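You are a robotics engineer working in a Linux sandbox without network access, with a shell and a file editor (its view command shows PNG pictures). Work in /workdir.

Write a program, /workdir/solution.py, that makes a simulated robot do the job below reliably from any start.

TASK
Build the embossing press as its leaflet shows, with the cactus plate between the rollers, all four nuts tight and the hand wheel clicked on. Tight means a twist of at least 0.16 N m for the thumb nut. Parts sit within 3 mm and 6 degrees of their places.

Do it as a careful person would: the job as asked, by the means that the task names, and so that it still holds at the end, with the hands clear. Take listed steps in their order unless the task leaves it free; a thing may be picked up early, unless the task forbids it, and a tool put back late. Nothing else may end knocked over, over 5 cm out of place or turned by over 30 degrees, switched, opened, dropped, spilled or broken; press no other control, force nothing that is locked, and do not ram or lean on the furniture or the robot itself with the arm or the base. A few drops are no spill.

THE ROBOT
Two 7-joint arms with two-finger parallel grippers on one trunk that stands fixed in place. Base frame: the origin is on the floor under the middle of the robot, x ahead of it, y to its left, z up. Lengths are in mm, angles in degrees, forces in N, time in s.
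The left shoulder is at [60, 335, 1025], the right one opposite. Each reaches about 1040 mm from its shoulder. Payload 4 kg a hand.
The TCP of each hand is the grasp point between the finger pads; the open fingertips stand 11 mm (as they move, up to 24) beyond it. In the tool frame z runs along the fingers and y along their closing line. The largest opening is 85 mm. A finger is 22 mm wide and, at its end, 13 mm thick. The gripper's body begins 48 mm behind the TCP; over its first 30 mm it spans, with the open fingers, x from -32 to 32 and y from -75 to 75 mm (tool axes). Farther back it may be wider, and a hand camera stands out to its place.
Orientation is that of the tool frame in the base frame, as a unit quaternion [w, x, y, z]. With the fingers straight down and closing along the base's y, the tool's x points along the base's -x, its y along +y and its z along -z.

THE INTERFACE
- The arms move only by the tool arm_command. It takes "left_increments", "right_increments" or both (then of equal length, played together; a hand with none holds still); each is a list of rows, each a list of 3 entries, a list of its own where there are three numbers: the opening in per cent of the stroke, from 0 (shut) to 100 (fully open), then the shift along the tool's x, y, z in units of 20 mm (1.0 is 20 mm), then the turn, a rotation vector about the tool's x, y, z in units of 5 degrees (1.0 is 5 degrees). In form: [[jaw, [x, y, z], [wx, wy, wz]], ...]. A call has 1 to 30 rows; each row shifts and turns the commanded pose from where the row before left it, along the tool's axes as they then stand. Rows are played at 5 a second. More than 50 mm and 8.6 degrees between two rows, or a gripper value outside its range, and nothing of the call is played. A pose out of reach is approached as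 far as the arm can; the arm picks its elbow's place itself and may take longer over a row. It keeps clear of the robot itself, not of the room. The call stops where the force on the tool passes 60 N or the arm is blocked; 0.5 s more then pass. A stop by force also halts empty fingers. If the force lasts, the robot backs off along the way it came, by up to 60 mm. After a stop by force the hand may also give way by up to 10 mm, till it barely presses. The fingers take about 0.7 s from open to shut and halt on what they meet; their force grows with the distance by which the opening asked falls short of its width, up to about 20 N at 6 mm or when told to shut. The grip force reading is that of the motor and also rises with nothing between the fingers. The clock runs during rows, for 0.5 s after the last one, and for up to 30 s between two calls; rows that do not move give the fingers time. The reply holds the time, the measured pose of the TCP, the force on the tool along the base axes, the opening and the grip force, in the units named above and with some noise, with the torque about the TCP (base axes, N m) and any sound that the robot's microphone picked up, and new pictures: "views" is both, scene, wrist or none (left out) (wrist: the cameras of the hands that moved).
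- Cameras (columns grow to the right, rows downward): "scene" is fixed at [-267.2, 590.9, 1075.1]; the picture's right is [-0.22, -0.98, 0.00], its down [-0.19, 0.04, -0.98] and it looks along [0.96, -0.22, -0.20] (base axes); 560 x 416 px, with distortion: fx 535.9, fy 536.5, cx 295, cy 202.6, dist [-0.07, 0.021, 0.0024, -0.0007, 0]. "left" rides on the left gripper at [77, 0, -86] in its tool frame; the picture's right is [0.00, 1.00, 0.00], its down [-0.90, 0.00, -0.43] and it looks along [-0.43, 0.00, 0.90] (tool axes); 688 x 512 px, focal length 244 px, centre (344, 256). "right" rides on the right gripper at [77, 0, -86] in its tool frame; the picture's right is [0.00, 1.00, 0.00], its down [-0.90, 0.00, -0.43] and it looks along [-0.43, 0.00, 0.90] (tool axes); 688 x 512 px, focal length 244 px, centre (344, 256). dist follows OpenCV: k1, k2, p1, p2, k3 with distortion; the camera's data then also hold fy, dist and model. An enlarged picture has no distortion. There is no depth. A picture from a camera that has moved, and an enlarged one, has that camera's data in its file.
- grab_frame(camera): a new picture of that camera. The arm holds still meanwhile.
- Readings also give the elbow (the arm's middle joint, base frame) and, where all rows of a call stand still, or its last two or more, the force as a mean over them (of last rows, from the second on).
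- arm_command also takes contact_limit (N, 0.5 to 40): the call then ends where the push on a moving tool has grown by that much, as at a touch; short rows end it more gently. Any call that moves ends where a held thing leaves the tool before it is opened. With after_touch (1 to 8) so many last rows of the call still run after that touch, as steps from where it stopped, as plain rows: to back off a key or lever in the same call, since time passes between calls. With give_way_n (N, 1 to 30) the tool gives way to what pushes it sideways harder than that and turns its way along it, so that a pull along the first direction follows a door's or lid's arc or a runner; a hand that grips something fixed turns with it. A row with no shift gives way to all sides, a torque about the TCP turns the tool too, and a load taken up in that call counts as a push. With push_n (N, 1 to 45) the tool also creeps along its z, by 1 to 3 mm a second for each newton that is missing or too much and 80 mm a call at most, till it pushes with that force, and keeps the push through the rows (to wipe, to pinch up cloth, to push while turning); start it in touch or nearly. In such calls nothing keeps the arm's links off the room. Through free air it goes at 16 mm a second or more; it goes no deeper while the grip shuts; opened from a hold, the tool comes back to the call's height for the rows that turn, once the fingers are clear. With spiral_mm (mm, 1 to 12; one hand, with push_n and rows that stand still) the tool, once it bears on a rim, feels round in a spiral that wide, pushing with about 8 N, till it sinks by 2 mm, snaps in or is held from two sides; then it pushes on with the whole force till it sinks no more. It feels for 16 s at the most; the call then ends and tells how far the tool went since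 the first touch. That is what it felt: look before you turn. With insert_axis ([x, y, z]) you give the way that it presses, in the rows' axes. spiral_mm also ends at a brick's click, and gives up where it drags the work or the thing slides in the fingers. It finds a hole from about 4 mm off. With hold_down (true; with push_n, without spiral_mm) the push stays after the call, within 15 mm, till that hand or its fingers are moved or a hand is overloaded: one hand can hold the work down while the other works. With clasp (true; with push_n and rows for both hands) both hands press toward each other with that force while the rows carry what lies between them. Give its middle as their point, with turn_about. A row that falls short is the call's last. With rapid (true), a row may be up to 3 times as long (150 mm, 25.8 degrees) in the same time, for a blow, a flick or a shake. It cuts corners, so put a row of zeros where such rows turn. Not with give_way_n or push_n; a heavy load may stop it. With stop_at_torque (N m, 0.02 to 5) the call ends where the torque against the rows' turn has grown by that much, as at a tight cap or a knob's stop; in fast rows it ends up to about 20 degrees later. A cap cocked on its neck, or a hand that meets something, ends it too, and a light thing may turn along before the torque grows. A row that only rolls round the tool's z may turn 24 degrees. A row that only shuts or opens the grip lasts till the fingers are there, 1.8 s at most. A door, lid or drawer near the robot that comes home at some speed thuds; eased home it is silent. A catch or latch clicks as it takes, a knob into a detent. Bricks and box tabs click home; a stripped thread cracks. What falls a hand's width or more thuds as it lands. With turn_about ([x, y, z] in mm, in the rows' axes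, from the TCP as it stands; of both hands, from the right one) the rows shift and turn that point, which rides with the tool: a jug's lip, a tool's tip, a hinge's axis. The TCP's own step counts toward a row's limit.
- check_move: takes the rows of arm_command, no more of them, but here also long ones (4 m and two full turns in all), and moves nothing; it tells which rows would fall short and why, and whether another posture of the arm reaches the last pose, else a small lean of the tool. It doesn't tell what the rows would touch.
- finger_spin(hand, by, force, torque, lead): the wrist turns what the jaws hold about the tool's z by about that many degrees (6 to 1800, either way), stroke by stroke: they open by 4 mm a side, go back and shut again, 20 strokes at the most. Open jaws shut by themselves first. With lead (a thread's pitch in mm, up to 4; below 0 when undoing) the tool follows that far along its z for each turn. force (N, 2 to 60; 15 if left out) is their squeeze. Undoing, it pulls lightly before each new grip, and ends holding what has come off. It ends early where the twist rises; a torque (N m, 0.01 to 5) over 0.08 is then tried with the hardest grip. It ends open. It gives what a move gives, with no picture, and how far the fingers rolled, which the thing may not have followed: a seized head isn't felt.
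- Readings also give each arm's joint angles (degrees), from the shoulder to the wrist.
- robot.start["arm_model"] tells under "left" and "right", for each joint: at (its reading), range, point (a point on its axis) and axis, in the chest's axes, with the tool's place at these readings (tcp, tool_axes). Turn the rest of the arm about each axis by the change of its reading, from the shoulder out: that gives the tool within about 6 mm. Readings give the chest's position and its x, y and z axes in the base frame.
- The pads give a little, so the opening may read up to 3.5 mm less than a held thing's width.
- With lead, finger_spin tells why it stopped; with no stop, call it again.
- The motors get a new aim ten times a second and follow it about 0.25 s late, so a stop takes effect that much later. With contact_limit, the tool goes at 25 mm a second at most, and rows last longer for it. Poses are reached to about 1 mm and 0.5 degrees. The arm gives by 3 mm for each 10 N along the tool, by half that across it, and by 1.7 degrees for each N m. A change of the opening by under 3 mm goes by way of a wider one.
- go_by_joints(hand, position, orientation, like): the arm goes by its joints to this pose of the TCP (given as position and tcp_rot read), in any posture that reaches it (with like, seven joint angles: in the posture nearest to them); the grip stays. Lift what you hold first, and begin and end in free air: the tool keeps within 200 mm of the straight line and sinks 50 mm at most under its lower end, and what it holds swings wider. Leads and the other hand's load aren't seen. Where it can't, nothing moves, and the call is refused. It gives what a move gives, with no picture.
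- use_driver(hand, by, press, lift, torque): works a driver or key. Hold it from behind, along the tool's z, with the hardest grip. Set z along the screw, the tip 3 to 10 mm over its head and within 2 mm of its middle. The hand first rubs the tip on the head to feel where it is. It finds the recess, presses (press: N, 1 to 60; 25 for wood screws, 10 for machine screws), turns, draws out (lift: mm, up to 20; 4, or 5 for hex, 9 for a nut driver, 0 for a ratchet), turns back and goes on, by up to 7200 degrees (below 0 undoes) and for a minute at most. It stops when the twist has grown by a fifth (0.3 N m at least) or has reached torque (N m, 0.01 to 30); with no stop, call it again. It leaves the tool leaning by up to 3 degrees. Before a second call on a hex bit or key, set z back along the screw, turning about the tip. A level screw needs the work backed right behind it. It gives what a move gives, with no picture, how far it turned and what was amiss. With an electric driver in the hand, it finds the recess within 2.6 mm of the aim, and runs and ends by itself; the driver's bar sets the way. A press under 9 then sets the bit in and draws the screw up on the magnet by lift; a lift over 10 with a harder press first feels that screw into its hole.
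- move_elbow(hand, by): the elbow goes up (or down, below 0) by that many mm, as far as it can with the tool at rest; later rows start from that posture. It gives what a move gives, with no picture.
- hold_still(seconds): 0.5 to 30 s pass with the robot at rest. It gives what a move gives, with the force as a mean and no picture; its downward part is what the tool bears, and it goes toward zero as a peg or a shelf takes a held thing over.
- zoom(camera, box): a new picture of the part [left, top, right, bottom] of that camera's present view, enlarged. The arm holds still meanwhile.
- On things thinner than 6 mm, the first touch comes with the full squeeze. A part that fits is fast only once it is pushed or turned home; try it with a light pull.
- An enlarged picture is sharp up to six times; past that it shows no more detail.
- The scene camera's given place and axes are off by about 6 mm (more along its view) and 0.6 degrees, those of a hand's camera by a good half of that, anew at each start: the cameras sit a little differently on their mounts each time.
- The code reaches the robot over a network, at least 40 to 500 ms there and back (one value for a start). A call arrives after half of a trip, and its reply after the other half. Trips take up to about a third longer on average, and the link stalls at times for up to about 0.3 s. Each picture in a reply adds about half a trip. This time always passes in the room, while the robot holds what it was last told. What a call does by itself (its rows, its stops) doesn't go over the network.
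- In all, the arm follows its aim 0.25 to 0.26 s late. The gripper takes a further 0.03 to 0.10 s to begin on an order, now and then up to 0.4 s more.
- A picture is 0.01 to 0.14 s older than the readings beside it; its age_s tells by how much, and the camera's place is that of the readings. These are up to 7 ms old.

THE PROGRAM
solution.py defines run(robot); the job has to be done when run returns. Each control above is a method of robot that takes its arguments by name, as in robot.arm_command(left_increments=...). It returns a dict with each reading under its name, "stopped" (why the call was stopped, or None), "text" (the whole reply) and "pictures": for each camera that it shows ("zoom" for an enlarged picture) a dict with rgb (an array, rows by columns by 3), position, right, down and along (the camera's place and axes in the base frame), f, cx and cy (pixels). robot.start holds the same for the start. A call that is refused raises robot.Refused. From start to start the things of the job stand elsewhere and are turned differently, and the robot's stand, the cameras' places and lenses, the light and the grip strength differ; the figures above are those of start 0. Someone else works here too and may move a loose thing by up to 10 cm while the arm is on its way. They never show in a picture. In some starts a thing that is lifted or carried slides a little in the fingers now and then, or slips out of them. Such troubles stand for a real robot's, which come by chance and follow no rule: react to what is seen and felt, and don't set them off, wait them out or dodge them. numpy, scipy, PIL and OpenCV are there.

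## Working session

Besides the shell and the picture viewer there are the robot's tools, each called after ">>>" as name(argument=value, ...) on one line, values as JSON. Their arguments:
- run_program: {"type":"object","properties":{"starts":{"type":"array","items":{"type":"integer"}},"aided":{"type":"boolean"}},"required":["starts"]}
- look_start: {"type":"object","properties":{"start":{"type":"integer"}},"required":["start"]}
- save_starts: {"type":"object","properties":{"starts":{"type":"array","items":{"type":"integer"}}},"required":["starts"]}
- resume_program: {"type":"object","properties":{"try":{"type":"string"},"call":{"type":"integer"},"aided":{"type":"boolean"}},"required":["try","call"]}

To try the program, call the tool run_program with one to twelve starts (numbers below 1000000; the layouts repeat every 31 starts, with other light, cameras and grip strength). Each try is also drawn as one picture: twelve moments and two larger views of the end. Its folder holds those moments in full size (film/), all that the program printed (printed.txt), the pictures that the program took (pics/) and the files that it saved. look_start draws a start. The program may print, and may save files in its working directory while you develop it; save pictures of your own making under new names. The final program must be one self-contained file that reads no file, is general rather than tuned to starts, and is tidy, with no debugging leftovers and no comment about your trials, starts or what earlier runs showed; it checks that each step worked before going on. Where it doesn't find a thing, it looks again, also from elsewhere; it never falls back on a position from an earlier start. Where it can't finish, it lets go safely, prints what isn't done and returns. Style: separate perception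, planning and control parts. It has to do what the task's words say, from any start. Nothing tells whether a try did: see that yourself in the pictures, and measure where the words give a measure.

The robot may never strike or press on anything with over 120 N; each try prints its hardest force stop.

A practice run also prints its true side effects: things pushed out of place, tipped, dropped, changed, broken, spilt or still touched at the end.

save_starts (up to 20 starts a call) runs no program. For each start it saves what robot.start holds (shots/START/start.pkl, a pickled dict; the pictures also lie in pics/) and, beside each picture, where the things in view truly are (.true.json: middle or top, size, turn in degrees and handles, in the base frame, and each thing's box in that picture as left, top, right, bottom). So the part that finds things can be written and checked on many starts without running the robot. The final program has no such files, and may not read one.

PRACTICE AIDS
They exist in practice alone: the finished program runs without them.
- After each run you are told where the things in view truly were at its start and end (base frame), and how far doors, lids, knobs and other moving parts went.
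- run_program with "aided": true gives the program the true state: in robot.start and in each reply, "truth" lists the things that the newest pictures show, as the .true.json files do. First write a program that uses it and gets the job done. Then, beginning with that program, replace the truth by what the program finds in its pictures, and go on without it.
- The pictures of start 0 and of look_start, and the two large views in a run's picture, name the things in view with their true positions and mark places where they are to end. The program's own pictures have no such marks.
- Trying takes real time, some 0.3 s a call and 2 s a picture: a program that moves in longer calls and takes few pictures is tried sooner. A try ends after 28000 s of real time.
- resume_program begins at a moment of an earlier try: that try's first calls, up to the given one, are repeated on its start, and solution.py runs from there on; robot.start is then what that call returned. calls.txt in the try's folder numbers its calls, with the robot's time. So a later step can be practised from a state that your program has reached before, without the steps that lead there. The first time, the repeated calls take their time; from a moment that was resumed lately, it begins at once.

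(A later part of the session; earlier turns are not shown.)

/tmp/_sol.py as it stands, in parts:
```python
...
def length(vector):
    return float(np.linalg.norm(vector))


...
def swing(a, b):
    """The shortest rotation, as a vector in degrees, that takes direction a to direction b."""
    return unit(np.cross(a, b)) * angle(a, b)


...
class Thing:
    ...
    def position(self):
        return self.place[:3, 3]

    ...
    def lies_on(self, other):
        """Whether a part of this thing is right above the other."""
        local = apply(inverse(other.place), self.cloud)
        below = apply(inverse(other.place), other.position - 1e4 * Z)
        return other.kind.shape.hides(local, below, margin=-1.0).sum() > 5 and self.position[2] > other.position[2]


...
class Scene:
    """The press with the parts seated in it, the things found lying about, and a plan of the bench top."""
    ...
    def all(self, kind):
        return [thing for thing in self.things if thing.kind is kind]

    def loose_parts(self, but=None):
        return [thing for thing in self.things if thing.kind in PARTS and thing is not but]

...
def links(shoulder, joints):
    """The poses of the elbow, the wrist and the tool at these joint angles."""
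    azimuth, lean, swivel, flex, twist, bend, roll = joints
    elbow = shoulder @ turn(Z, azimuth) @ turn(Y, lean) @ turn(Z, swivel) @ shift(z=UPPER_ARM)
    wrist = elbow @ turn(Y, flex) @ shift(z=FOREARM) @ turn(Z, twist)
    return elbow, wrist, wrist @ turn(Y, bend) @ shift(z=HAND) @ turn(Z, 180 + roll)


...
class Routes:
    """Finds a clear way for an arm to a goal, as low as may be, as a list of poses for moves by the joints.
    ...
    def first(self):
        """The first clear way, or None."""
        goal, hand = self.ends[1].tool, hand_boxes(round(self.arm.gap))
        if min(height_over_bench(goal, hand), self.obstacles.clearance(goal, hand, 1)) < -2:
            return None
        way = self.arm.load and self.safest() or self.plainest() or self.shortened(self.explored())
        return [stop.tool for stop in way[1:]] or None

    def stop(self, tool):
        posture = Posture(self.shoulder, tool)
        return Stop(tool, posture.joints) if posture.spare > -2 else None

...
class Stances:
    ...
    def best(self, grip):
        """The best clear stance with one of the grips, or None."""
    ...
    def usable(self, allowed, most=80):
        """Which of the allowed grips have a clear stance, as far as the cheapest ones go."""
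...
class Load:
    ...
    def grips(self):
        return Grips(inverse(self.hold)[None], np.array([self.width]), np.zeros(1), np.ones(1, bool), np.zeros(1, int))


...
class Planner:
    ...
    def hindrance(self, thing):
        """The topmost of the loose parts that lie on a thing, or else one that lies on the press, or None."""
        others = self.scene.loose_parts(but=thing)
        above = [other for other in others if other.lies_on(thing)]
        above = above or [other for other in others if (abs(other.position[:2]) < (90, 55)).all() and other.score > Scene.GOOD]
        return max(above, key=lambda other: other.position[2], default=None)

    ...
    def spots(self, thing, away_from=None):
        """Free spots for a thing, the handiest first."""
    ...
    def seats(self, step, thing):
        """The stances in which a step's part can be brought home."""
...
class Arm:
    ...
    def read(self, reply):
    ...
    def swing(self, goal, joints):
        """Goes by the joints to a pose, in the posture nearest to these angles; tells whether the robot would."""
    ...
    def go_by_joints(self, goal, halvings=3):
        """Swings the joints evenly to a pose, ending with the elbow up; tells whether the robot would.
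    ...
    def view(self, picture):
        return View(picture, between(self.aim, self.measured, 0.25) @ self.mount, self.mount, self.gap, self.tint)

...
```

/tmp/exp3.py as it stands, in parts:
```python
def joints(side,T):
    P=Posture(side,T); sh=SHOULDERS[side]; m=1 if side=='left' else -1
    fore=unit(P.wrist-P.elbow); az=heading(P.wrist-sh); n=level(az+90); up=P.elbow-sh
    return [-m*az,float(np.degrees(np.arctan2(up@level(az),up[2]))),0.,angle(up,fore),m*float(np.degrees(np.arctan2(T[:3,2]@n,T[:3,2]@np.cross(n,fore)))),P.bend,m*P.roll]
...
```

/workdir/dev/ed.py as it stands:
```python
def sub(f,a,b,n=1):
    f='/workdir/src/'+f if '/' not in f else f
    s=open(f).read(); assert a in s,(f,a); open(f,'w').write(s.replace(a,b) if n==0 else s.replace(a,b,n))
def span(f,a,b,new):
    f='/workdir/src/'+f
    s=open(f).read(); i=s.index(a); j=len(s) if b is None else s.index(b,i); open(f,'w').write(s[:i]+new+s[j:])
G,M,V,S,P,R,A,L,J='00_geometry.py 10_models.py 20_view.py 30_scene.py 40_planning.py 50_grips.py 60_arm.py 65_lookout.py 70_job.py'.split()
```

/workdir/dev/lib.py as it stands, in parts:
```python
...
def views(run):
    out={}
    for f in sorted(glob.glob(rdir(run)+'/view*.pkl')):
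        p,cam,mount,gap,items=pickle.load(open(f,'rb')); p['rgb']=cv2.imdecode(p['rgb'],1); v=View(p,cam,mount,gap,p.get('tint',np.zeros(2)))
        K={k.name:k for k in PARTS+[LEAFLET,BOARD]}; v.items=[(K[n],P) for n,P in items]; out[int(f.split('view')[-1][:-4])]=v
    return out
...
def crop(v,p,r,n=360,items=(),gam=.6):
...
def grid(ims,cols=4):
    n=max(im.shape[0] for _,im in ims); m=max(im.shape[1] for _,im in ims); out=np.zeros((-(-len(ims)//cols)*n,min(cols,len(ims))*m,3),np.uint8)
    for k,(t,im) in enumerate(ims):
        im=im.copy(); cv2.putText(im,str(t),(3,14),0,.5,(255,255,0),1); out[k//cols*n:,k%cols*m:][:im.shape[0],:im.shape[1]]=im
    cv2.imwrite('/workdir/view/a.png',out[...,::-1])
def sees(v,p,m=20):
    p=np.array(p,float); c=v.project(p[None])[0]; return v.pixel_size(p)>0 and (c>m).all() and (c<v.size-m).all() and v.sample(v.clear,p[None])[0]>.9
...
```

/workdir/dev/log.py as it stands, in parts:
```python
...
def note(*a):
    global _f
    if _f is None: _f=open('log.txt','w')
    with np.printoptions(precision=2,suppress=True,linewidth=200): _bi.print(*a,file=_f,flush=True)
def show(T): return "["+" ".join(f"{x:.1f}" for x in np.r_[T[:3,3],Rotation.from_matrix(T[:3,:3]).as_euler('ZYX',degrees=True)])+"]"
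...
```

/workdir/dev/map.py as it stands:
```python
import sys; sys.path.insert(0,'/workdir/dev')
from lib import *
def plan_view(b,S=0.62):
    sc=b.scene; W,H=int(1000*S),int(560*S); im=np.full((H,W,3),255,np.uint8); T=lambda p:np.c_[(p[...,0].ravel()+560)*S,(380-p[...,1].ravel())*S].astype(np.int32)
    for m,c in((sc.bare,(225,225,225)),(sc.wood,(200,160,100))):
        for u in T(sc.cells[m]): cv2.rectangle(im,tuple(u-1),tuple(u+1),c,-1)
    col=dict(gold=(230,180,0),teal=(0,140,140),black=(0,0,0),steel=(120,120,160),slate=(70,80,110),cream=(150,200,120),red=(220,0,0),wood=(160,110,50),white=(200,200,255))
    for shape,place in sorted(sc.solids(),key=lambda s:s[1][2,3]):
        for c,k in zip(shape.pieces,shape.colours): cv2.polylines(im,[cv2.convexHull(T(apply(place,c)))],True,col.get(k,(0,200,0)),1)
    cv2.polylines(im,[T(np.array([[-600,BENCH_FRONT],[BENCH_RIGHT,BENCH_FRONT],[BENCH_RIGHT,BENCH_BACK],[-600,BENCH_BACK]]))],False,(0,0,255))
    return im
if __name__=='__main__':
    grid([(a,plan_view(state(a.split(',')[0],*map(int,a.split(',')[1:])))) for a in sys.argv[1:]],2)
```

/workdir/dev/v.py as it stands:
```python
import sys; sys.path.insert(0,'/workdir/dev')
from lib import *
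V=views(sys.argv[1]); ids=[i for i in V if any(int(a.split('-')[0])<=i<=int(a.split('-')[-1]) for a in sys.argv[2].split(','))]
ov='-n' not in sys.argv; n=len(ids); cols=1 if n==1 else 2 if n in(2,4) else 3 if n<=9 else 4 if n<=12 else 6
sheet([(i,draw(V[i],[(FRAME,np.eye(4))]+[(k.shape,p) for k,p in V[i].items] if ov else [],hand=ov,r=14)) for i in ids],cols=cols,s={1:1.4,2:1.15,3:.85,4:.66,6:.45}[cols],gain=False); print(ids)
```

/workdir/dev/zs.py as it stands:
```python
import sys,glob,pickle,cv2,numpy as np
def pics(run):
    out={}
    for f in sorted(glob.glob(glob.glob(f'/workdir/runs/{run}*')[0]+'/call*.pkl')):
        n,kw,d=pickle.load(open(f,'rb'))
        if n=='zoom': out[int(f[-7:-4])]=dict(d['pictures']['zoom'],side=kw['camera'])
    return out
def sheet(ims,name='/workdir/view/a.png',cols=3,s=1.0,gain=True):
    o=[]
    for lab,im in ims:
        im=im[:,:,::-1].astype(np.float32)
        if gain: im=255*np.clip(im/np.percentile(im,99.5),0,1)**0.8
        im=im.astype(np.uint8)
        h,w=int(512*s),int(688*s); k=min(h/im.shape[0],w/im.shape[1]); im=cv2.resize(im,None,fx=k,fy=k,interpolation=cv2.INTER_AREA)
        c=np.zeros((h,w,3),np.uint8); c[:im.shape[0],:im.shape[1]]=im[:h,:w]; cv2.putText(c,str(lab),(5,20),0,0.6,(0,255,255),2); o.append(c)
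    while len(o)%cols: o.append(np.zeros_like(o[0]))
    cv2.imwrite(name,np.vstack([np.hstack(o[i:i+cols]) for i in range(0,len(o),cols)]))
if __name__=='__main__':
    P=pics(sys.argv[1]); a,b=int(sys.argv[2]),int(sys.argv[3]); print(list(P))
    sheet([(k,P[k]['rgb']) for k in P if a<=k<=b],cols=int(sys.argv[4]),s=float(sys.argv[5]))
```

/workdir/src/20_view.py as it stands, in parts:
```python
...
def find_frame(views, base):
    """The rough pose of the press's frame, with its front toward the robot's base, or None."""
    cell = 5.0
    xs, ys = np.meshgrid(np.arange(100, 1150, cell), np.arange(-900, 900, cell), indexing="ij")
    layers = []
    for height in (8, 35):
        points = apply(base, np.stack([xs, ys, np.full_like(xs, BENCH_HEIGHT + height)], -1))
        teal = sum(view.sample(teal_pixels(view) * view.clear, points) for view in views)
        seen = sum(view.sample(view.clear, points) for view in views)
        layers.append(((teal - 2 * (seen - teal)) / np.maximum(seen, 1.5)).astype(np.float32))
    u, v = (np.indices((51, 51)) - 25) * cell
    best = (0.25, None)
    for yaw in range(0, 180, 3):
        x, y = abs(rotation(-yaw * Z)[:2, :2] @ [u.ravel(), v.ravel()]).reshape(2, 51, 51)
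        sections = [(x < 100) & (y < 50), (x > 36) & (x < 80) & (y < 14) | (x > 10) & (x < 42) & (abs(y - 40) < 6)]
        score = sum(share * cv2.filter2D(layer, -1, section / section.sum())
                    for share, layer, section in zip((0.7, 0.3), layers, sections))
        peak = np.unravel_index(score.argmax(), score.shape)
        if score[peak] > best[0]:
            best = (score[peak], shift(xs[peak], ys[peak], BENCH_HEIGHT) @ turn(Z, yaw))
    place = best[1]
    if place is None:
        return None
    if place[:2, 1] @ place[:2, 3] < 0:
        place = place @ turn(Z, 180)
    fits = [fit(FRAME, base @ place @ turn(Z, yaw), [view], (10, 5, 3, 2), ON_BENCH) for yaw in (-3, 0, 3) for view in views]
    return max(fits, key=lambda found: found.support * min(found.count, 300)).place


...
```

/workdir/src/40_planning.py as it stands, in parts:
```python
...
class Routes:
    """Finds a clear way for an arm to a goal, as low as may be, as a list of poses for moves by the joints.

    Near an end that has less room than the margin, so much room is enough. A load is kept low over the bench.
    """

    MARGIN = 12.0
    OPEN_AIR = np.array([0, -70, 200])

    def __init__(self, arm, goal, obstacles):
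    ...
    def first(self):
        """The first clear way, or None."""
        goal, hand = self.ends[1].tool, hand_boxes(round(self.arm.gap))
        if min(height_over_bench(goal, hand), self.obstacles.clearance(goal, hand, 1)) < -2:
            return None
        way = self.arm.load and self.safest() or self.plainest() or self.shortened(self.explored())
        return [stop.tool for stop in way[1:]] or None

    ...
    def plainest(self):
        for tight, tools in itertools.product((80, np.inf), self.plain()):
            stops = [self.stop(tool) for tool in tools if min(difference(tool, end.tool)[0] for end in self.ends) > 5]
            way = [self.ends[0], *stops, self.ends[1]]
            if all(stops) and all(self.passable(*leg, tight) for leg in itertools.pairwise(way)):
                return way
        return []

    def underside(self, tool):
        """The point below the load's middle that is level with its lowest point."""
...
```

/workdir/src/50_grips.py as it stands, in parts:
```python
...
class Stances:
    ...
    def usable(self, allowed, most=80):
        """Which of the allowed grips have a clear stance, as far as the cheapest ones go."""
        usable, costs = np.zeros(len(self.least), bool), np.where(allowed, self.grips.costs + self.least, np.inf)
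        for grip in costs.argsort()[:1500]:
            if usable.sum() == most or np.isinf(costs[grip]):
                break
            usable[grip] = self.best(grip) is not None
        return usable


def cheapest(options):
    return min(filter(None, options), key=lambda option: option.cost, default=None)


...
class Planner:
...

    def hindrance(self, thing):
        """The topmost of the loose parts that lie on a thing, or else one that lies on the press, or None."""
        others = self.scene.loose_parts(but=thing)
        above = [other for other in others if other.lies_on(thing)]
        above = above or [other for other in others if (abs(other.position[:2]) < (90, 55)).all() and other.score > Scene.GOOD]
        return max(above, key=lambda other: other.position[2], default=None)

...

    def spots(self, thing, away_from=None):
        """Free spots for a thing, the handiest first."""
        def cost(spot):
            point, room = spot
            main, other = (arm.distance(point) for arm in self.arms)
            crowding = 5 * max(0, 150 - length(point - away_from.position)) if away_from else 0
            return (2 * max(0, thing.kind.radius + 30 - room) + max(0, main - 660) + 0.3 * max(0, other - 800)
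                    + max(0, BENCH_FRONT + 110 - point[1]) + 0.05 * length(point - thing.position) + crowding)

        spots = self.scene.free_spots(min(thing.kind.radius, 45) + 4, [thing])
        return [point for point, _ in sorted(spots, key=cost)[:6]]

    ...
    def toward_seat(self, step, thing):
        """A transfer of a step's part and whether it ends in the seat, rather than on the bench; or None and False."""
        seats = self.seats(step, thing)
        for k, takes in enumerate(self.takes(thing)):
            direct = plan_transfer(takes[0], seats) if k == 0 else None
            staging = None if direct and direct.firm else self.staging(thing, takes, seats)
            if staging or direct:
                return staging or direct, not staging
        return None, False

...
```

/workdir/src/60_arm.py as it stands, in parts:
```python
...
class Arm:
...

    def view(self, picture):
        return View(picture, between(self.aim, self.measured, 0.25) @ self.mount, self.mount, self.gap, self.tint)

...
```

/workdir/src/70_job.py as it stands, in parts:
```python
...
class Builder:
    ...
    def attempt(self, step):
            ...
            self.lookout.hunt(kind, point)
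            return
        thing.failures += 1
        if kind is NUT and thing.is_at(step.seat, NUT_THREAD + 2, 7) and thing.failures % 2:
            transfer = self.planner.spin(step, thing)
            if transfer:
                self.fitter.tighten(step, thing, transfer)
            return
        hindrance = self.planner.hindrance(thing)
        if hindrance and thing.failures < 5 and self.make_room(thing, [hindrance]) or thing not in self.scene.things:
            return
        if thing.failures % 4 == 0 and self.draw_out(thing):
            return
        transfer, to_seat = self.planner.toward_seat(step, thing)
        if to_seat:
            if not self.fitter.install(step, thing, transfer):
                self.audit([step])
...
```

```bash
cd /workdir; diff <(sed -n '/def swing\|def go_by_joints/,/def travel/p' /tmp/src_027/60_arm.py) <(sed -n '/def swing/,/def travel/p' src/60_arm.py); grep -c refused runs/02[6-8]*/log.txt | grep -v ':0'; grep -h refused runs/02[6-8]*/log.txt | cut -c1-250 | head -12
```

```text
1,6c1,3
<     def go_by_joints(self, goal, halvings=3):
<         """Swings the joints evenly to a pose, ending with the elbow up; tells whether the robot would.
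< 
<         A swing that it refuses as a whole is tried in two halves.
<         """
<         target, joints = inverse(self.base) @ goal, Posture(self.shoulder, goal).joints
---
>     def swing(self, goal, joints):
>         """Goes by the joints to a pose, in the posture nearest to these angles; tells whether the robot would."""
>         target = inverse(self.base) @ goal
12,14c9,10
<             note("refused", halvings, show(goal))
<             halfway = links(self.shoulder, (self.joints + joints) / 2)[2]
<             return halvings > 0 and all(self.go_by_joints(stop, halvings - 1) for stop in (halfway, goal))
---
>             note("refused", show(goal), _sys.exc_info()[1])
>             return False
17a14,24
> 
>     def go_by_joints(self, goal, halvings=3):
>         """Swings the joints evenly to a pose, ending with the elbow up; tells whether the robot would.
> 
>         A wide swing, or one that it refuses as a whole, is made in two halves.
>         """
>         joints = Posture(self.shoulder, goal).joints
>         if abs(joints - self.joints)[:6].max() < 60 and self.swing(goal, joints):
>             return True
>         halfway = links(self.shoulder, (self.joints + joints) / 2)[2]
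>         return halvings > 0 and all(self.go_by_joints(stop, halvings - 1) for stop in (halfway, goal))
runs/026_start134/log.txt:1
runs/026_start136/log.txt:1
runs/026_start139/log.txt:4
runs/026_start140/log.txt:65
runs/027_start143/log.txt:3
runs/027_start145/log.txt:2
runs/027_start148/log.txt:6
runs/027_start149/log.txt:16
runs/027_start150/log.txt:4
runs/027_start151/log.txt:1
runs/027_start155/log.txt:12
runs/027_start157/log.txt:4
runs/027_start159/log.txt:5
runs/028_start160/log.txt:1
runs/028_start162/log.txt:1
runs/028_start169/log.txt:3
refused 3 [6.2 -40.8 151.5 -0.1 22.5 -179.6]
refused 3 [207.0 -79.6 56.8 30.5 -60.1 179.4]
refused 3 [241.9 -118.7 71.8 89.6 -60.0 -179.7]
refused 2 [241.4 -116.2 58.7 89.4 -60.0 -179.5]
refused 1 [241.0 -115.1 52.0 89.3 -60.0 -179.4]
refused 0 [240.7 -114.6 48.6 89.3 -60.0 -179.4]
refused 3 [141.6 -99.5 184.4 -89.7 37.5 180.0]
refused 3 [173.0 -129.0 94.8 120.3 -60.1 179.6]
refused 2 [171.7 -126.5 69.7 120.2 -60.1 179.7]
refused 1 [170.5 -125.4 57.1 120.1 -60.1 179.8]
refused 0 [169.8 -124.8 50.8 120.1 -60.1 179.8]
refused 3 [173.0 -129.0 94.8 120.3 -60.1 179.6]
```

```bash
cd /workdir; python3 - <<'EOF'
exec(open('dev/ed.py').read())
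span(A,"    def go_by_joints(self, goal, halvings=3):","    def view(self, picture):",'''    def go_by_joints(self, goal, joints, halvings=3):
        """Swings the joints evenly to these angles and a pose; tells whether the robot would.

        A wide swing, or one that it refuses as a whole, is made in two halves.
        """
        narrow = abs(joints - self.joints)[:6].max() < 60
        if (narrow or not halvings) and self.swing(goal, joints):
            return True
        middle = (self.joints + joints) / 2
        halves = (links(self.shoulder, middle)[2], middle), (goal, joints)
        return halvings > 0 and all(self.go_by_joints(*half, halvings - 1) for half in halves)

    def travel(self, goal, obstacles):
        """Goes to a pose by a clear way, ending with the elbow up; tells whether there was one."""
        stops = Routes(self, goal, obstacles).first()
        note("route", *[show(stop.tool) for stop in stops])
        return bool(stops) and all(self.go_by_joints(stop.tool, stop.joints) for stop in stops)

''')
sub(P,'''        """The first clear way, or None."""''','''        """The stops after the start on the first clear way; none if there is no way."""''')
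sub(P,'''< -2:
            return None
        way = self.arm.load''','''< -2:
            return []
        way = self.arm.load''')
sub(P,"        return [stop.tool for stop in way[1:]] or None","        return way[1:]")
sub(P,"as a list of poses for moves by the joints.","as a list of stops for moves by the joints.")
EOF
grep -n "Routes(" src/* dev/*.py | cut -c1-160; grep -n "go_by_joints" src/* dev/*.py | cut -c1-160; grep -n "STEP\|STAGING\|PRINT\|TRANSFER" runs/028_start170/log.txt | cut -c1-200 | head -20; python3 dev/map.py 028_start170
```

```text
src/60_arm.py:144:        stops = Routes(self, goal, obstacles).first()
dev/plan.py:9:        if routes and not Routes(arm,goal,b.lookout.obstacles()).first(): say('  NO ROUTE',what,show(goal).round())
dev/stress.py:6:        stops=Routes(arm,goal,self.lookout.obstacles()).first()
src/60_arm.py:121:            reply = self.robot.go_by_joints(hand=self.side, position=target[:3, 3].tolist(), orientation=[w, x, y, z],
src/60_arm.py:130:    def go_by_joints(self, goal, joints, halvings=3):
src/60_arm.py:140:        return halvings > 0 and all(self.go_by_joints(*half, halvings - 1) for half in halves)
src/60_arm.py:146:        return bool(stops) and all(self.go_by_joints(stop.tool, stop.joints) for stop in stops)
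dev/grips.py:14:            m=re.match(r'#\d+ go_by_joints.*F\[(.*?)\].* gap (\S+)',l)
dev/grips.py:16:            m=re.match(r'#\d+ (go_by_joints|arm_command).* gap (\S+)',l)
dev/log.py:17:            if name=='go_by_joints': k={'hand':side}
dev/refused.py:14:            if m[2]=='go_by_joints' and route: route.pop(0)
dev/stress.py:10:            for stop in stops[:k]: arm.go_by_joints(stop)
dev/stress.py:15:            if s*L[k]>8: arm.go_by_joints(at(s))
137:STEP lower back block 22
157:STAGING bearing block left [0.0 5.3 19.7 90.0 15.0 180.0] [-29.5 68.9 35.8 85.6 15.0 180.0] [171.6 44.6 35.7 30.0 15.0 180.0] 44 36.15028050377655
179:STEP lower back block 42
191:TRANSFER left [-0.0 0.0 27.0 180.0 0.0 180.0] [215.1 -12.1 43.0 19.4 -0.0 -179.9] [0.0 40.0 53.0 -0.0 0.0 180.0] [ 0.  0. 30.] 35 35 7.424159308520559
224:STEP lower front block 66
233:STAGING bearing block left [-0.0 0.0 20.0 180.0 0.0 180.0] [167.0 42.1 36.0 120.1 -0.2 180.0] [182.0 -27.0 36.0 -0.0 0.0 180.0] 35 3.8277758424196477
253:STEP lower front block 84
262:STAGING bearing block left [-0.0 0.0 20.0 180.0 0.0 180.0] [184.1 -26.0 36.0 0.0 -0.1 -180.0] [170.0 -30.0 36.0 -0.0 0.0 180.0] 35 2.6703531440664037
282:STEP lower front block 102
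291:STAGING bearing block left [-0.0 0.0 20.0 180.0 0.0 180.0] [170.6 -30.4 36.0 -0.0 0.1 -179.8] [170.0 -30.0 36.0 -0.0 0.0 180.0] 35 2.702017481576087
311:STEP lower front block 120
320:STAGING bearing block left [-0.0 0.0 20.0 180.0 0.0 180.0] [171.1 -28.9 36.0 0.3 0.1 -180.0] [170.0 -30.0 36.0 -0.0 0.0 180.0] 35 2.652483285501348
340:STEP lower front block 138
349:STAGING bearing block left [-0.0 0.0 20.0 180.0 0.0 180.0] [171.4 -30.1 36.0 0.2 -0.1 -180.0] [170.0 -30.0 36.0 -0.0 0.0 180.0] 35 2.668071989933683
369:STEP lower front block 156
378:STAGING bearing block left [-0.0 0.0 20.0 180.0 0.0 180.0] [171.5 -30.7 36.0 0.1 0.0 -179.9] [170.0 -30.0 36.0 -0.0 0.0 180.0] 35 2.683155109237486
398:STEP lower front block 174
407:STAGING bearing block left [-0.0 0.0 20.0 180.0 0.0 180.0] [171.6 -29.7 36.0 0.3 0.1 -180.0] [170.0 -30.0 36.0 -0.0 0.0 180.0] 35 2.667552703360041
427:STEP lower front block 192
436:STAGING bearing block left [-0.0 0.0 20.0 180.0 0.0 180.0] [171.4 -29.7 36.0 -0.2 -0.1 -180.0] [170.0 -30.0 36.0 -0.0 0.0 180.0] 35 2.677157990876224
```

View /workdir/view/a.png

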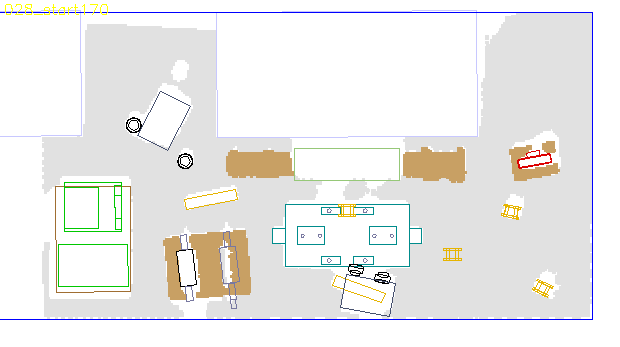

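```bash
cd /workdir; sed -n 20,136p runs/028_start170/log.txt | grep -v "^route\|go_by_joints" | cut -c1-150 | grep -i "nut\|zoom\|survey\|table\|bar"; python3 - <<'EOF'
exec(open('/workdir/dev/lib.py').read())
V=views('028_start170'); 
ims=[(i,crop(v,(30,-70,10),70,420)) for i,v in V.items() if i<70 and sees(v,(30,-70,10))]
grid(ims[:8])
EOF
```

```text
#14 zoom {} t=None r1.8 c11  
#16 zoom {} t=None r1.6 c11  
#18 zoom {} t=None r1.7 c11  
#20 zoom {} t=None r4.2 c11  
#22 zoom {} t=None r2.6 c11  
   seed feed table [308.  87.] 0 1.2 0.6
   new feed table [33.6 -96.5 13.7 -9.9 -0.9 -0.8] 0.85
   seed cap bar [  0. 265.] 0 0.52 None
   seed cap bar [  0. 265.] 0 0.45 None
   seed cap bar [686. 347.] 0 0.91 0.86
   new cap bar [-219.5 60.1 5.0 -169.5 0.0 -0.1] 0.86
   seed cap bar [394. 367.] 0 0.62 0.0
   seed cap bar [394. 367.] 0 0.79 0.0
   seed cap bar [356. 128.] 0 0.71 0.52
   seed cap bar [356. 128.] 0 0.69 0.52
   new cap bar [18.9 -86.7 5.0 -19.7 0.0 -0.0] 0.52
   seed thumb nut [269. 161.] 0 0.37 None
   seed thumb nut [288. 162.] 0 0.37 None
   seed thumb nut [250. 158.] 0 0.42 None
   seed thumb nut [307. 163.] 0 0.47 None
   seed thumb nut [307. 163.] 0 0.7 0.51
   seed thumb nut [307. 163.] 0 0.41 0.51
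   new thumb nut [14.0 -55.8 34.3 5.2 -59.0 -109.3] 0.74
   seed thumb nut [399. 404.] 0 0.45 None
   seed thumb nut [232. 151.] 0 0.46 None
   seed thumb nut [232. 151.] 0 0.87 0.55
   seed thumb nut [232. 151.] 0 0.44 0.55
   new thumb nut [57.2 -67.8 12.4 77.7 -80.6 2.3] 0.87
   seed cap bar [329. 411.] 0 0.34 None
   seed cap bar [193. 152.] 0 0.38 None
   seed thumb nut [687. 371.] 0 0.37 None
   seed feed table [428.   0.] 0 0.33 None
   review cap bar [-219.4 60.1 5.1 -168.7 -0.1 0.1] 0.86 0.94 [0.85]
   seed thumb nut [467.  87.] 0 1.34 0.73
   new thumb nut [-261.6 121.4 7.0 -180.0 -0.0 -0.0] 0.73
   seed feed table [371. 280.] 0 1.15 0.44
   new feed table [-295.3 184.5 15.8 -116.9 -0.0 0.8] 0.93
   review cap bar [-219.3 58.7 5.0 -169.0 -0.0 0.0] 0.94 0.92 [0.8]
   review thumb nut [-261.4 120.1 7.0 -180.0 0.0 0.0] 0.73 0.72 [0.91]
   seed thumb nut [404. 143.] 0 1.47 0.71
   seed thumb nut [404. 143.] 0 0.82 0.71
   seed thumb nut [404. 143.] 0 1.27 0.71
   new thumb nut [-270.2 262.6 7.0 -180.0 0.0 -0.1] 0.71
   seed thumb nut [292. 305.] 0 1.32 0.74
   new thumb nut [-344.4 178.2 7.0 -180.0 0.0 -0.0] 0.74
   seed thumb nut [422. 399.] 0 1.39 0.72
   seed thumb nut [422. 399.] 0 0.81 0.72
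   seed thumb nut [422. 399.] 0 1.18 0.72
   new thumb nut [-261.4 120.1 7.0 -180.0 0.0 0.0] 0.72
survey 
  feed table [33.6 -96.5 13.7 -9.9 -0.9 -0.8] 0.85 
  feed table [-295.3 184.5 15.8 -116.9 -0.0 0.8] 0.93 
  cap bar [-219.3 58.7 5.0 -169.0 -0.0 0.0] 0.92 
  cap bar [18.9 -86.7 5.0 -19.7 0.0 -0.0] 0.52 
  thumb nut [14.0 -55.8 34.3 5.2 -59.0 -109.3] 0.74 
  thumb nut [57.2 -67.8 12.4 77.7 -80.6 2.3] 0.87 
  thumb nut [-344.4 178.2 7.0 -180.0 0.0 -0.0] 0.74 
  thumb nut [-261.4 120.1 7.0 -180.0 0.0 0.0] 0.72 
```

View /workdir/view/a.png

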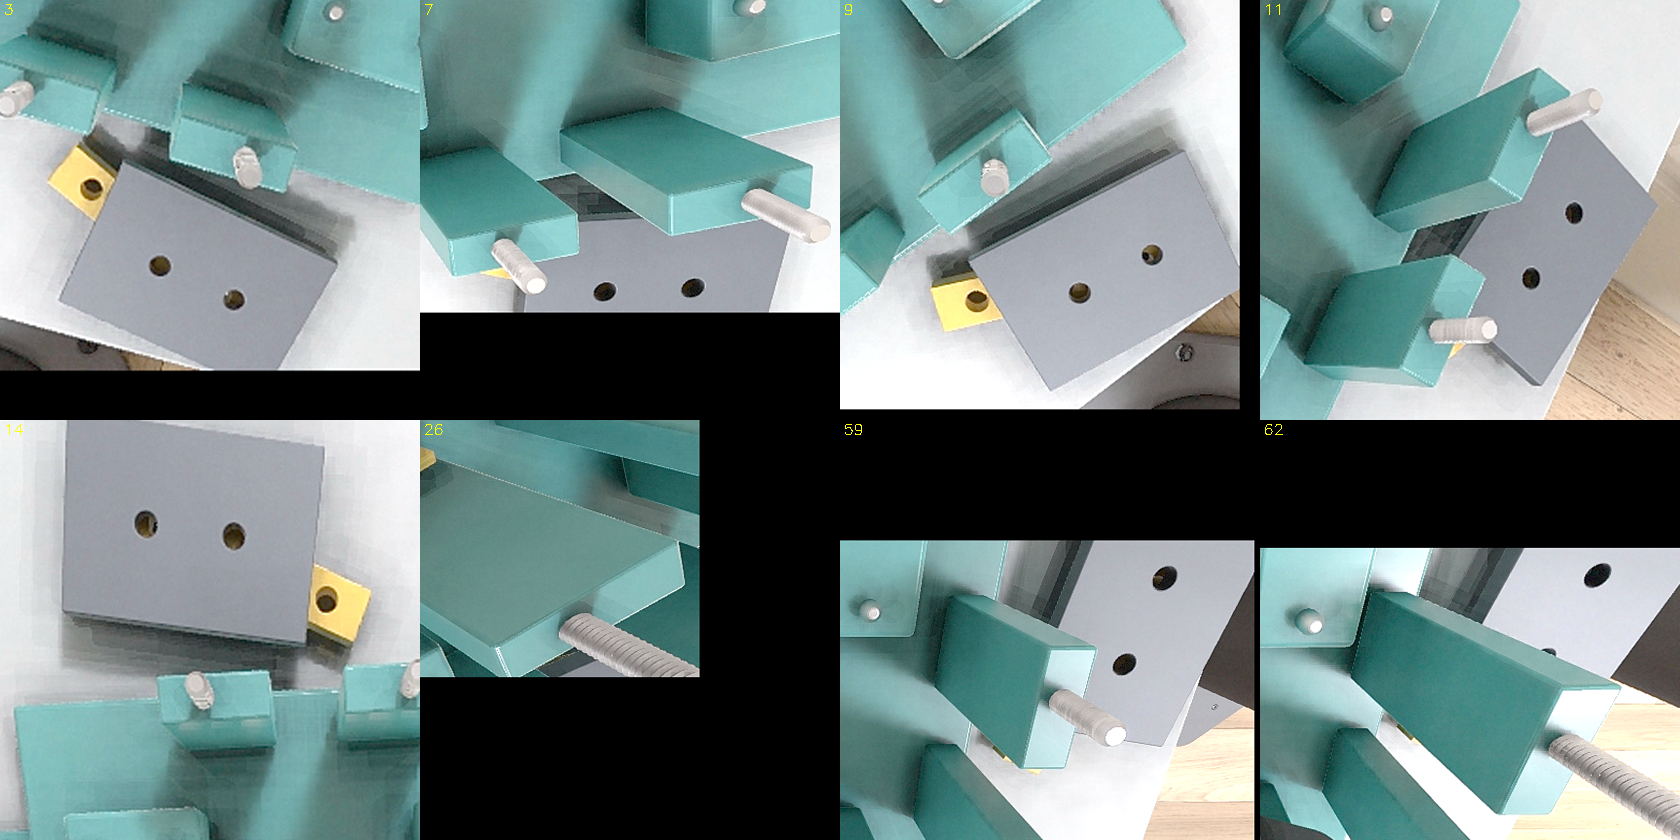

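```bash
cd /workdir; python3 - <<'EOF'
exec(open('dev/ed.py').read())
span(R,"    def hindrance(self, thing):","    def spots(self",'''    def hindrance(self, step, thing):
        """A loose part that lies on a step's part or on the press, or that keeps the hand from the seat; or None."""
        others = self.scene.loose_parts(but=thing)
        above = [other for other in others if other.lies_on(thing)]
        above = above or [other for other in others if (abs(other.position[:2]) < (90, 55)).all() and other.score > Scene.GOOD]
        if above or self.seats(step, thing).take_firm_grip:
            return max(above, key=lambda other: other.position[2], default=None)
        return next(iter(self.neighbours(replace(thing, place=step.seat), 90, but=thing)), None)

    def neighbours(self, thing, within=25, but=None):
        """The loose parts that may be in the way of a hand at the thing, the nearest first."""
        def gap(other):
            return np.linalg.norm(other.cloud - thing.position, axis=1).min() - thing.kind.radius

        return sorted((other for other in self.scene.loose_parts(but or thing) if gap(other) < within), key=gap)

''')
sub(R,'''            usable[grip] = self.best(grip) is not None
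        return usable
''','''            usable[grip] = self.best(grip) is not None
        return usable

    @property
    def take_firm_grip(self):
        return self.usable(self.grips.firm, 1).any()
''')
sub(R,"staging = None if direct and direct.firm else self.staging(thing, takes, seats)","""settled = direct and (direct.firm or not seats.take_firm_grip)
            staging = None if settled else self.staging(thing, takes, seats)""")
sub(R,"crowding = 5 * max(0, 150 - length(point - away_from.position)) if away_from else 0","crowding = 5 * max(0, 150 - length(point - away_from.position), 150 - length(point)) if away_from else 0")
sub(J,"self.planner.hindrance(thing)","self.planner.hindrance(step, thing)")
EOF
cat dev/plan.py; python3 dev/s.py 028_start169 'cactus plate' 70 | cut -c1-260
```

```text
import sys; sys.path.insert(0,'/workdir/dev')
from lib import *
def desc(tr): return tr and f'{tr.arm.side} w{tr.width} grip {inverse(tr.hold)[:3,3].round(1)} tilt {angle(tr.take.tool[:3,2],-Z):.0f} {angle(tr.leave.tool[:3,2],-Z):.0f} open {tr.take.opening-tr.width:.0f} {tr.leave.opening-tr.width:.0f} cost {tr.cost:.0f} firm {tr.firm} to {show(tr.place).round()}'
def plan_all(b,verbose=True,routes=True):
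    sc=b.scene; T=[time.time()]
    def say(*a):
        print(*a,f'{time.time()-T[0]:.0f}s',flush=True)
    def go(arm,goal,what):
        if routes and not Routes(arm,goal,b.lookout.obstacles()).first(): say('  NO ROUTE',what,show(goal).round())
        arm.aim=goal; arm.joints=Posture(arm.shoulder,goal).joints
    def carry(th,tr,end):
        arm=tr.arm; go(arm,pose(Routes.OPEN_AIR,pointing(-Z,unit((Routes.OPEN_AIR-arm.shoulder[:3,3])*[1,1,0])))if 0 else parking_poses(arm)[0],'park') if 0 else None
        arm.gap=FULL_GAP; go(arm,tr.take.tool@shift(z=-APPROACH),'reach')
        sc.things.remove(th); arm.load=Load(th.kind,tr.hold,tr.width,0); arm.gap=tr.width
        arm.aim=moved(tr.take.tool,tr.lift); arm.joints=Posture(arm.shoulder,arm.aim).joints
        go(arm,end,'carry'); arm.load=None; arm.gap=FULL_GAP
        arm.aim=tr.leave.tool@shift(z=-APPROACH); arm.joints=Posture(arm.shoulder,arm.aim).joints
    def relay(th,tr):
        skew=difference(th.kind.nearest(tr.take.tool@tr.hold,th.place),th.place)[1]
        if verbose or skew>5 or tr.cost>75 or not tr.firm or th.kind is not cur[0].kind: say(' ',cur[0].name,'STAGE',th.kind.name,show(th.place)[[0,1,3]].round(),f'skew {skew:.0f}',desc(tr))
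        carry(th,tr,moved(tr.leave.tool,LIFT*Z)); sc.things.append(Thing(th.kind,th.kind.settled(tr.place))); n[0]+=1
    def install(step,th,tr):
        if verbose or tr.cost>75 or not tr.firm or tr.arm is not b.arms[0]: say(' ',step.name,show(th.place)[:2].round(),desc(tr))
        carry(th,tr,moved(tr.leave.tool,-step.standoff*step.way)); sc.seated[step]=Thing(step.kind,step.seat); return True
    def drag(th,d):
        say('  DRAG',th.kind.name,show(th.place).round(),d.arm.side,show(d.tool).round(),d.way.round()); d.arm.gap=0; go(d.arm,moved(d.tool,LIFT*Z),'drag'); th.place=moved(th.place,d.way); d.arm.gap=FULL_GAP
        d.arm.aim=moved(d.tool,d.way+LIFT*Z); d.arm.joints=Posture(d.arm.shoulder,d.arm.aim).joints
    b.handler.drag=drag
    b.lookout.inspect=lambda th:th; b.lookout.hunt=lambda *a:None; b.handler.relay=relay; b.fitter.install=install
    cur=[None]; n=[0]
    for step in b.open_steps():
        cur[0]=step
        for k in range(8):
            try: b.attempt(step)
            except Trouble as e:
                say(' ',step.name,'TROUBLE',e,[show(t.place).round() for t in sc.all(step.kind) if t.failures])
                if not sc.all(step.kind) or min(t.failures for t in sc.all(step.kind))>=len(sc.all(step.kind)): break
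            if step in sc.seated: break
        if step not in sc.seated: say(' ',step.name,'FAILED'); sc.seated[step]=Thing(step.kind,step.seat); sc.things=[t for t in sc.things if not(t.kind is step.kind and t.failures)]
    say('  stagings',n[0])
if __name__=='__main__':
    for a in sys.argv[1:]:
        r,*n=a.split(','); print('==',a); plan_all(state(r,*map(int,n)),False)
271 STEP cactus plate 271
275 plate balance -0.53 4462.57
275 inspected [-18 105.5 19.2 0.8 -0.4 -0] 0.96
275 TRANSFER left [-58 0 19.1 0 0 180] [-76.2 104.8 37.9 0.8 -0.4 180] [-58 0 71.6 0 0 180] [ 0.  0. 30.] 68 68 44.95
279 hover [-18.3 105.9 19.7 0.8 0.2 -0] 0.95 126 (0.65, 0.64)
283 PRINT cactus plate: the fingers didn't close on the cactus plate
283 STEP cactus plate 283
289 plate balance 0.58 5405.16
289 inspected [-17.3 113.8 15.8 -4 0.3 -19.8] 0.66
289 STAGING cactus plate left [2.9 0 21.9 180 -7.5 180] [-12.2 115.8 37.2 144.4 -7.7 -168.1] [221.5 13.6 24.9 30 -7.5 180] 80 80.43
292 hover [-18 117.1 15.1 -3.7 -0.2 -19.8] 0.80 134 (3.52, 0.65)
300 arm_command stopped in row 2 (left hand): the held thing left the tool
301 PRINT cactus plate: the fingers didn't close on the cactus plate
301 STEP cactus plate 301
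308 plate balance 0.56 4386.46
308 inspected [-28.4 101.2 19.1 -8.6 -0.6 0.1] 0.82
308 STAGING cactus plate left [-20 0 19.1 0 0 180] [-48.4 104.2 38 -8.6 -0.6 -179.9] [188.7 -13 22.1 30 0 180] 68 56.04
310 hover [-28.1 101.2 20.4 -8.5 0.5 -0.1] 0.96 144 (1.28, 1.10)
313 arm_command stopped in row 1 (left hand): the held thing left the tool
314 PRINT cactus plate: the fingers didn't close on the cactus plate
314 STEP cactus plate 314
324 plate balance 0.63 4441.08
324 inspected [-26.5 114.7 19.2 -9.8 0 0.8] 0.83
324 STAGING cactus plate left [-20 0 19.1 0 0 180] [-46.3 117.8 38.4 -9.8 0 -179.2] [188.7 -13 22.1 30 0 180] 68 71.66
326 hover [-25.6 115.3 20 -9.9 0.6 0.6] 0.95 144 (1.34, 0.64)
332 in hand [0.4 -0.6 -0.7 0 -0.1 -0.1] 0.92 96
337 in hand [-0.1 0.2 0.2 -0.2 0.2 0] 0.88 95
341 STEP cactus plate 341
345 plate balance 0.57 4379.16
345 inspected [205.1 -4.5 3.5 30.2 0.4 0] 0.83
345 TRANSFER left [-58 0 20.1 0 0 180] [155 -33.6 24 30.2 0.4 -180] [-58 0 72.6 0 0 180] [ 0.  0. 30.] 68 68 43.36
347 hover [205.9 -4.1 3.5 30.1 0.4 -0.1] 0.96 126 (0.92, 0.16)
353 in hand [0.2 -0.2 -0.1 0 0 -0] 0.91 92
359 in hand [0.4 -0.1 0.5 0.1 0 -0] 0.93 91
361 inserted 0.45 [1 -0.3 -0.5 -0.1 -0.1 -0.1] [ 0.71  0.28 -0.1 ]
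362 in hand [-0.6 0 -0.5 0 0.1 -0] 0.90 91
362 to go -0.09
366 SEAT cactus plate [-1 -0.1 -0.1 -0.2 0.3 -0.4] 1.20 126
```

```bash
cd /workdir; sed -n '/^#279 /,/^#284 /p;/^#292 /,/^#302 /p;/^#310 /,/^#315 /p' runs/028_start169/log.txt | cut -c1-330; echo; python3 dev/s.py 028_start166 'cactus plate' 30 | cut -c1-200; grep -n -B8 "PRINT cactus" runs/028_start166/log.txt | cut -c1-300; cat runs/028_start169/printed.txt | head -20
```

```text
#279 zoom {} t=None r1.9 c173  
hover [-18.3 105.9 19.7 0.8 0.2 -0.0] 0.9472747887772879 126 (0.6488417272079396, 0.6373789159437083)
#280 arm_command {'left_increments': 3} t=702.8 r1.1 c173 [608.5, 505.7, 812.8] F[-0.3, 1.0, -0.3] T[-0.01, 0.03, -0.01] gap 68.4 j7 61.9 j6 56.0 
#281 arm_command {'left_increments': 9, 'contact_limit': 6} t=705.5 r2.0 c173 [609.5, 505.3, 780.5] F[0.7, 0.2, 0.7] T[-0.02, 0.02, 0.02] gap 68.4 j7 61.8 j6 52.2 
#282 arm_command {'left_increments': 2} t=707.6 r2.2 c173 [609.7, 506.4, 781.7] F[0.6, 0.5, 1.4] T[0.02, -0.05, 0.03] gap 42.6 j7 61.6 j6 51.5 
#283 arm_command {'left_increments': 2} t=709.3 r1.4 c173 [611.1, 505.8, 780.0] F[-0.8, -0.4, -0.2] T[0.01, -0.01, -0.02] gap 67.6 j7 61.5 j6 51.5 
PRINT cactus plate: the fingers didn't close on the cactus plate
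STEP cactus plate 283
#284 arm_command {'left_increments': 6} t=711.3 r1.7 c173 [610.2, 506.6, 821.5] F[0.0, -0.3, 0.2] T[-0.02, 0.04, -0.01] gap 67.6 j7 61.6 j6 56.4 
#292 zoom {} t=None r1.5 c200  
hover [-18.0 117.1 15.1 -3.7 -0.2 -19.8] 0.8025364191727153 134 (3.518235134806729, 0.6472253605523645)
#293 arm_command {'left_increments': 3} t=755.6 r1.1 c200 [673.0, 469.8, 808.5] F[0.4, 1.2, 0.0] T[0.02, 0.0, -0.02] gap 80.4 j7 -92.1 j6 86.5 
#294 arm_command {'left_increments': 11, 'contact_limit': 6} t=758.6 r1.9 c200 [661.1, 472.5, 769.4] F[-0.1, -0.7, 0.5] T[-0.01, 0.01, -0.03] gap 80.4 j7 -92.0 j6 80.0 
#295 arm_command {'left_increments': 2} t=759.9 r1.1 c200 [663.0, 471.2, 771.2] F[0.0, 0.2, 0.5] T[0.03, -0.03, 0.01] gap 73.9 j7 -92.1 j6 80.3 
#296 arm_command {'left_increments': 2} t=761.6 r1.2 c200 [664.5, 470.7, 774.3] F[0.6, -0.1, 0.1] T[-0.05, 0.03, 0.0] gap 69.3 j7 -92.1 j6 80.8 
#297 arm_command {'left_increments': 2} t=762.9 r1.0 c200 [664.5, 471.4, 774.6] F[0.3, 0.4, -0.1] T[0.01, -0.02, 0.0] gap 63.3 j7 -92.1 j6 80.9 
#298 arm_command {'left_increments': 2} t=764.1 r1.1 c200 [664.5, 470.9, 775.4] F[0.2, -0.6, 1.5] T[-0.03, 0.0, 0.01] gap 57.9 j7 -92.0 j6 81.2 
#299 arm_command {'left_increments': 2} t=765.8 r1.8 c200 [663.6, 471.5, 777.7] F[0.1, -0.1, 2.6] T[-0.05, 0.09, 0.0] gap 52.2 j7 -92.0 j6 81.7 
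#300 arm_command {'left_increments': 2} t=767.5 r2.6 c200 [668.6, 472.9, 780.9] F[0.7, 0.0, -1.0] T[0.04, 0.08, -0.01] gap 41.6 j7 -92.2 j6 82.4 stopped in row 2 (left hand): the held thing left the tool; the commanded pose is now the measured one
#301 arm_command {'left_increments': 2} t=769.4 r2.0 c200 [668.0, 472.2, 781.1] F[0.3, 0.2, -0.7] T[0.02, -0.01, 0.02] gap 79.5 j7 -92.2 j6 82.3 
PRINT cactus plate: the fingers didn't close on the cactus plate
STEP cactus plate 301
#302 arm_command {'left_increments': 5} t=771.3 r2.0 c200 [672.6, 466.2, 819.2] F[0.2, 0.3, -0.4] T[-0.01, 0.02, 0.04] gap 79.5 j7 -91.9 j6 87.7 
#310 zoom {} t=None r2.1 c220  
hover [-28.1 101.2 20.4 -8.5 0.5 -0.1] 0.9566138986800157 144 (1.2807511816728345, 1.0961074382779223)
#311 arm_command {'left_increments': 3} t=811.5 r1.4 c220 [629.7, 484.8, 814.3] F[0.1, 0.0, -0.1] T[0.02, -0.02, -0.01] gap 68.4 j7 67.7 j6 57.9 
#312 arm_command {'left_increments': 9, 'contact_limit': 6} t=814.1 r2.4 c220 [628.7, 486.3, 779.4] F[0.3, 0.1, 0.0] T[0.01, 0.01, 0.0] gap 68.4 j7 67.7 j6 53.8 
#313 arm_command {'left_increments': 2} t=815.8 r2.0 c220 [630.8, 486.8, 781.2] F[-0.4, -0.3, 0.7] T[-0.02, -0.07, 0.01] gap 40.5 j7 67.7 j6 53.9 stopped in row 1 (left hand): the held thing left the tool; the commanded pose is now the measured one
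#314 arm_command {'left_increments': 2} t=817.3 r1.7 c220 [630.8, 486.8, 780.8] F[-0.7, 0.7, -0.7] T[-0.01, -0.03, -0.01] gap 68.5 j7 67.7 j6 53.8 
PRINT cactus plate: the fingers didn't close on the cactus plate
STEP cactus plate 314
#315 arm_command {'left_increments': 6} t=819.4 r2.0 c220 [630.8, 486.3, 823.6] F[-0.3, 0.5, -0.4] T[0.02, -0.01, 0.0] gap 68.5 j7 67.9 j6 59.4 

194 STEP cactus plate 194
198 plate balance 0.59 4354.97
198 inspected [-9.8 97.8 19.1 -3.4 0.5 -0.3] 0.93
198 TRANSFER left [-58 0 19.1 0 0 180] [-67.5 101.3 38.8 -3.4 0.5 179.7] [-58 0 71.6 0 0 180] [ 0.  0. 30.] 68 68 45.12
201 hover [-8.9 98.4 19.6 -3.5 0.6 -0.2] 0.96 120 (1.14, 0.18)
205 PRINT cactus plate: the fingers didn't close on the cactus plate
205 STEP cactus plate 205
211 plate balance 0.43 4412.99
211 inspected [-8.8 93.1 19.2 -0.7 -0.1 -0.5] 0.97
211 STAGING cactus plate left [68.6 0 19.9 0 7.5 180] [59.8 92.5 39.3 -0.7 7.4 179.5] [188 -71.6 22.9 -90 7.5 -180] 61 76.68
213 hover [-8.1 93.8 20.1 -0.7 0.3 -0.4] 0.94 134 (1.31, 0.45)
219 in hand [0 -0.3 0.4 0.7 0 0.1] 0.88 67
223 in hand [-0.1 0 0.1 0 0 0.1] 0.92 66
224 PRINT cactus plate: the cactus plate has left the hand
224 STEP cactus plate 224
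234 SEAT lower back block [0 -0.4 0 -0.3 0.1 0.2] 0.97 12
234 SEAT lower front block [0.6 -0.6 0.1 -1.3 -0.2 0.3] 1.15 57
234 SEAT steel roller [-0.5 0.7 1.1 0.8 0 1.8] 1.08 182
234 SEAT upper back block [-0.2 -0.7 2 -0.4 0.4 -0.1] 1.15 237
234 SEAT upper front block [0.6 0 0.9 -0.3 -0.8 0.6] 1.19 231
234 SEAT right feed table [0.3 0.2 0.3 0 0.2 -0] 1.15 345
234 SEAT left feed table [-0.7 -0.5 1.2 -0.1 -0.5 0.4] 1.20 361
238 plate balance 0.55 4443.78
238 inspected [162.6 1.3 12.4 -96.6 5.8 -0.9] 0.92
238 TRANSFER left [-58 0 19.1 180 0 180] [169.3 56.7 37.2 83.4 -5.8 -179.1] [-58 0 71.6 180 0 180] [ 0.  0. 30.] 68 68 49.02
240 hover [163.1 0.9 12.7 -96.5 5.6 -0.9] 0.95 123 (0.67, 0.20)
246 in hand [0.4 -0.5 -0.9 0.1 -0.1 0.1] 0.85 65
250 in hand [-0.5 -0.1 0.9 0 -0.2 0] 0.89 64
252 inserted 1.85 [-1 1.8 -1.3 0.3 -0.5 0] [ 0.08 -0.92  0.3 ]
253 in hand [0.2 -0.1 -0.3 -0.1 -0.2 0.1] 0.83 65
523-#199 go_by_joints {'hand': 'left'} t=409.5 r10.5 c120 [615.0, 497.0, 845.8] F[-1.2, 0.7, -0.5] T[-0.03, -0.01, -0.01] gap 85.0 j7 64.8 j6 60.9 
524-#200 go_by_joints {'hand': 'left'} t=410.5 r1.6 c120 [614.3, 497.6, 820.2] F[-0.5, 0.3, -0.1] T[0.02, 0.02, 0.02] gap 85.0 j7 64.7 j6 57.7 
525-#201 zoom {} t=None r1.2 c120  
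526-hover [-8.9 98.4 19.6 -3.5 0.6 -0.2] 0.9575915133875376 120 (1.1432141340601623, 0.18455107376253158)
527-#202 arm_command {'left_increments': 3} t=412.1 r1.4 c120 [615.9, 497.3, 813.4] F[-0.3, 0.2, 0.6] T[-0.01, 0.04, -0.01] gap 68.6 j7 65.0 j6 56.9 
528-#203 arm_command {'left_increments': 9, 'contact_limit': 6} t=414.5 r2.9 c120 [615.9, 497.7, 778.9] F[-0.7, -0.8, -0.5] T[-0.01, -0.02, -0.01] gap 68.6 j7 64.9 j6 53.0 
529-#204 arm_command {'left_increments': 2} t=415.9 r2.1 c120 [616.2, 497.5, 782.9] F[-2.2, -0.9, 4.4] T[-0.1, 0.1, -0.05] gap 42.8 j7 65.0 j6 53.5 
530-#205 arm_command {'left_increments': 2} t=418.2 r2.9 c120 [617.3, 497.4, 784.4] F[-0.3, 0.6, -0.6] T[-0.03, -0.03, 0.01] gap 68.3 j7 64.9 j6 53.6 
531:PRINT cactus plate: the fingers didn't close on the cactus plate
--
559-in hand [0.0 -0.3 0.4 0.7 -0.0 0.1] 0.881189470506657 67
560-route [60.6 93.1 114.6 -0.8 7.8 179.6] [109.4 21.4 114.4 -90.8 7.5 179.9] [187.4 -71.6 52.4 -90.8 7.5 179.9]
561-#220 go_by_joints {'hand': 'left'} t=452.8 r2.9 c131 [699.5, 401.0, 855.2] F[-0.2, -0.1, -0.7] T[-0.02, -0.03, 0.0] gap 52.4 j7 48.4 j6 82.3 
562-#221 go_by_joints {'hand': 'left'} t=457.6 r6.0 c131 [681.7, 315.5, 854.6] F[-0.6, 0.0, -0.9] T[-0.05, 0.04, -0.02] gap 52.4 j7 128.4 j6 58.7 
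563-#222 go_by_joints {'hand': 'left'} t=459.1 r1.8 c131 [670.2, 194.9, 792.5] F[-0.2, -0.5, -0.8] T[-0.03, 0.06, -0.02] gap 52.4 j7 115.4 j6 53.8 
564-#223 zoom {} t=None r1.3 c131  
565-in hand [-0.1 0.0 0.1 0.0 -0.0 0.1] 0.9189146552293443 66
566-#224 arm_command {'left_increments': 12, 'contact_limit': 3} t=461.7 r3.0 c131 [672.4, 192.5, 771.5] F[0.1, -0.5, 7.2] T[-0.19, 0.11, 0.01] gap 0.1 j7 114.8 j6 51.3 stopped in row 8 (left hand): the force on the tool changed by as much as was asked; the commanded pose now lies on the row's line,
567:PRINT cactus plate: the cactus plate has left the hand
```

```bash
cd /workdir; python3 dev/v.py 028_start169 273,275,279,286,289,292,305,310
```

```text
[273, 275, 279, 289, 292, 310]
```

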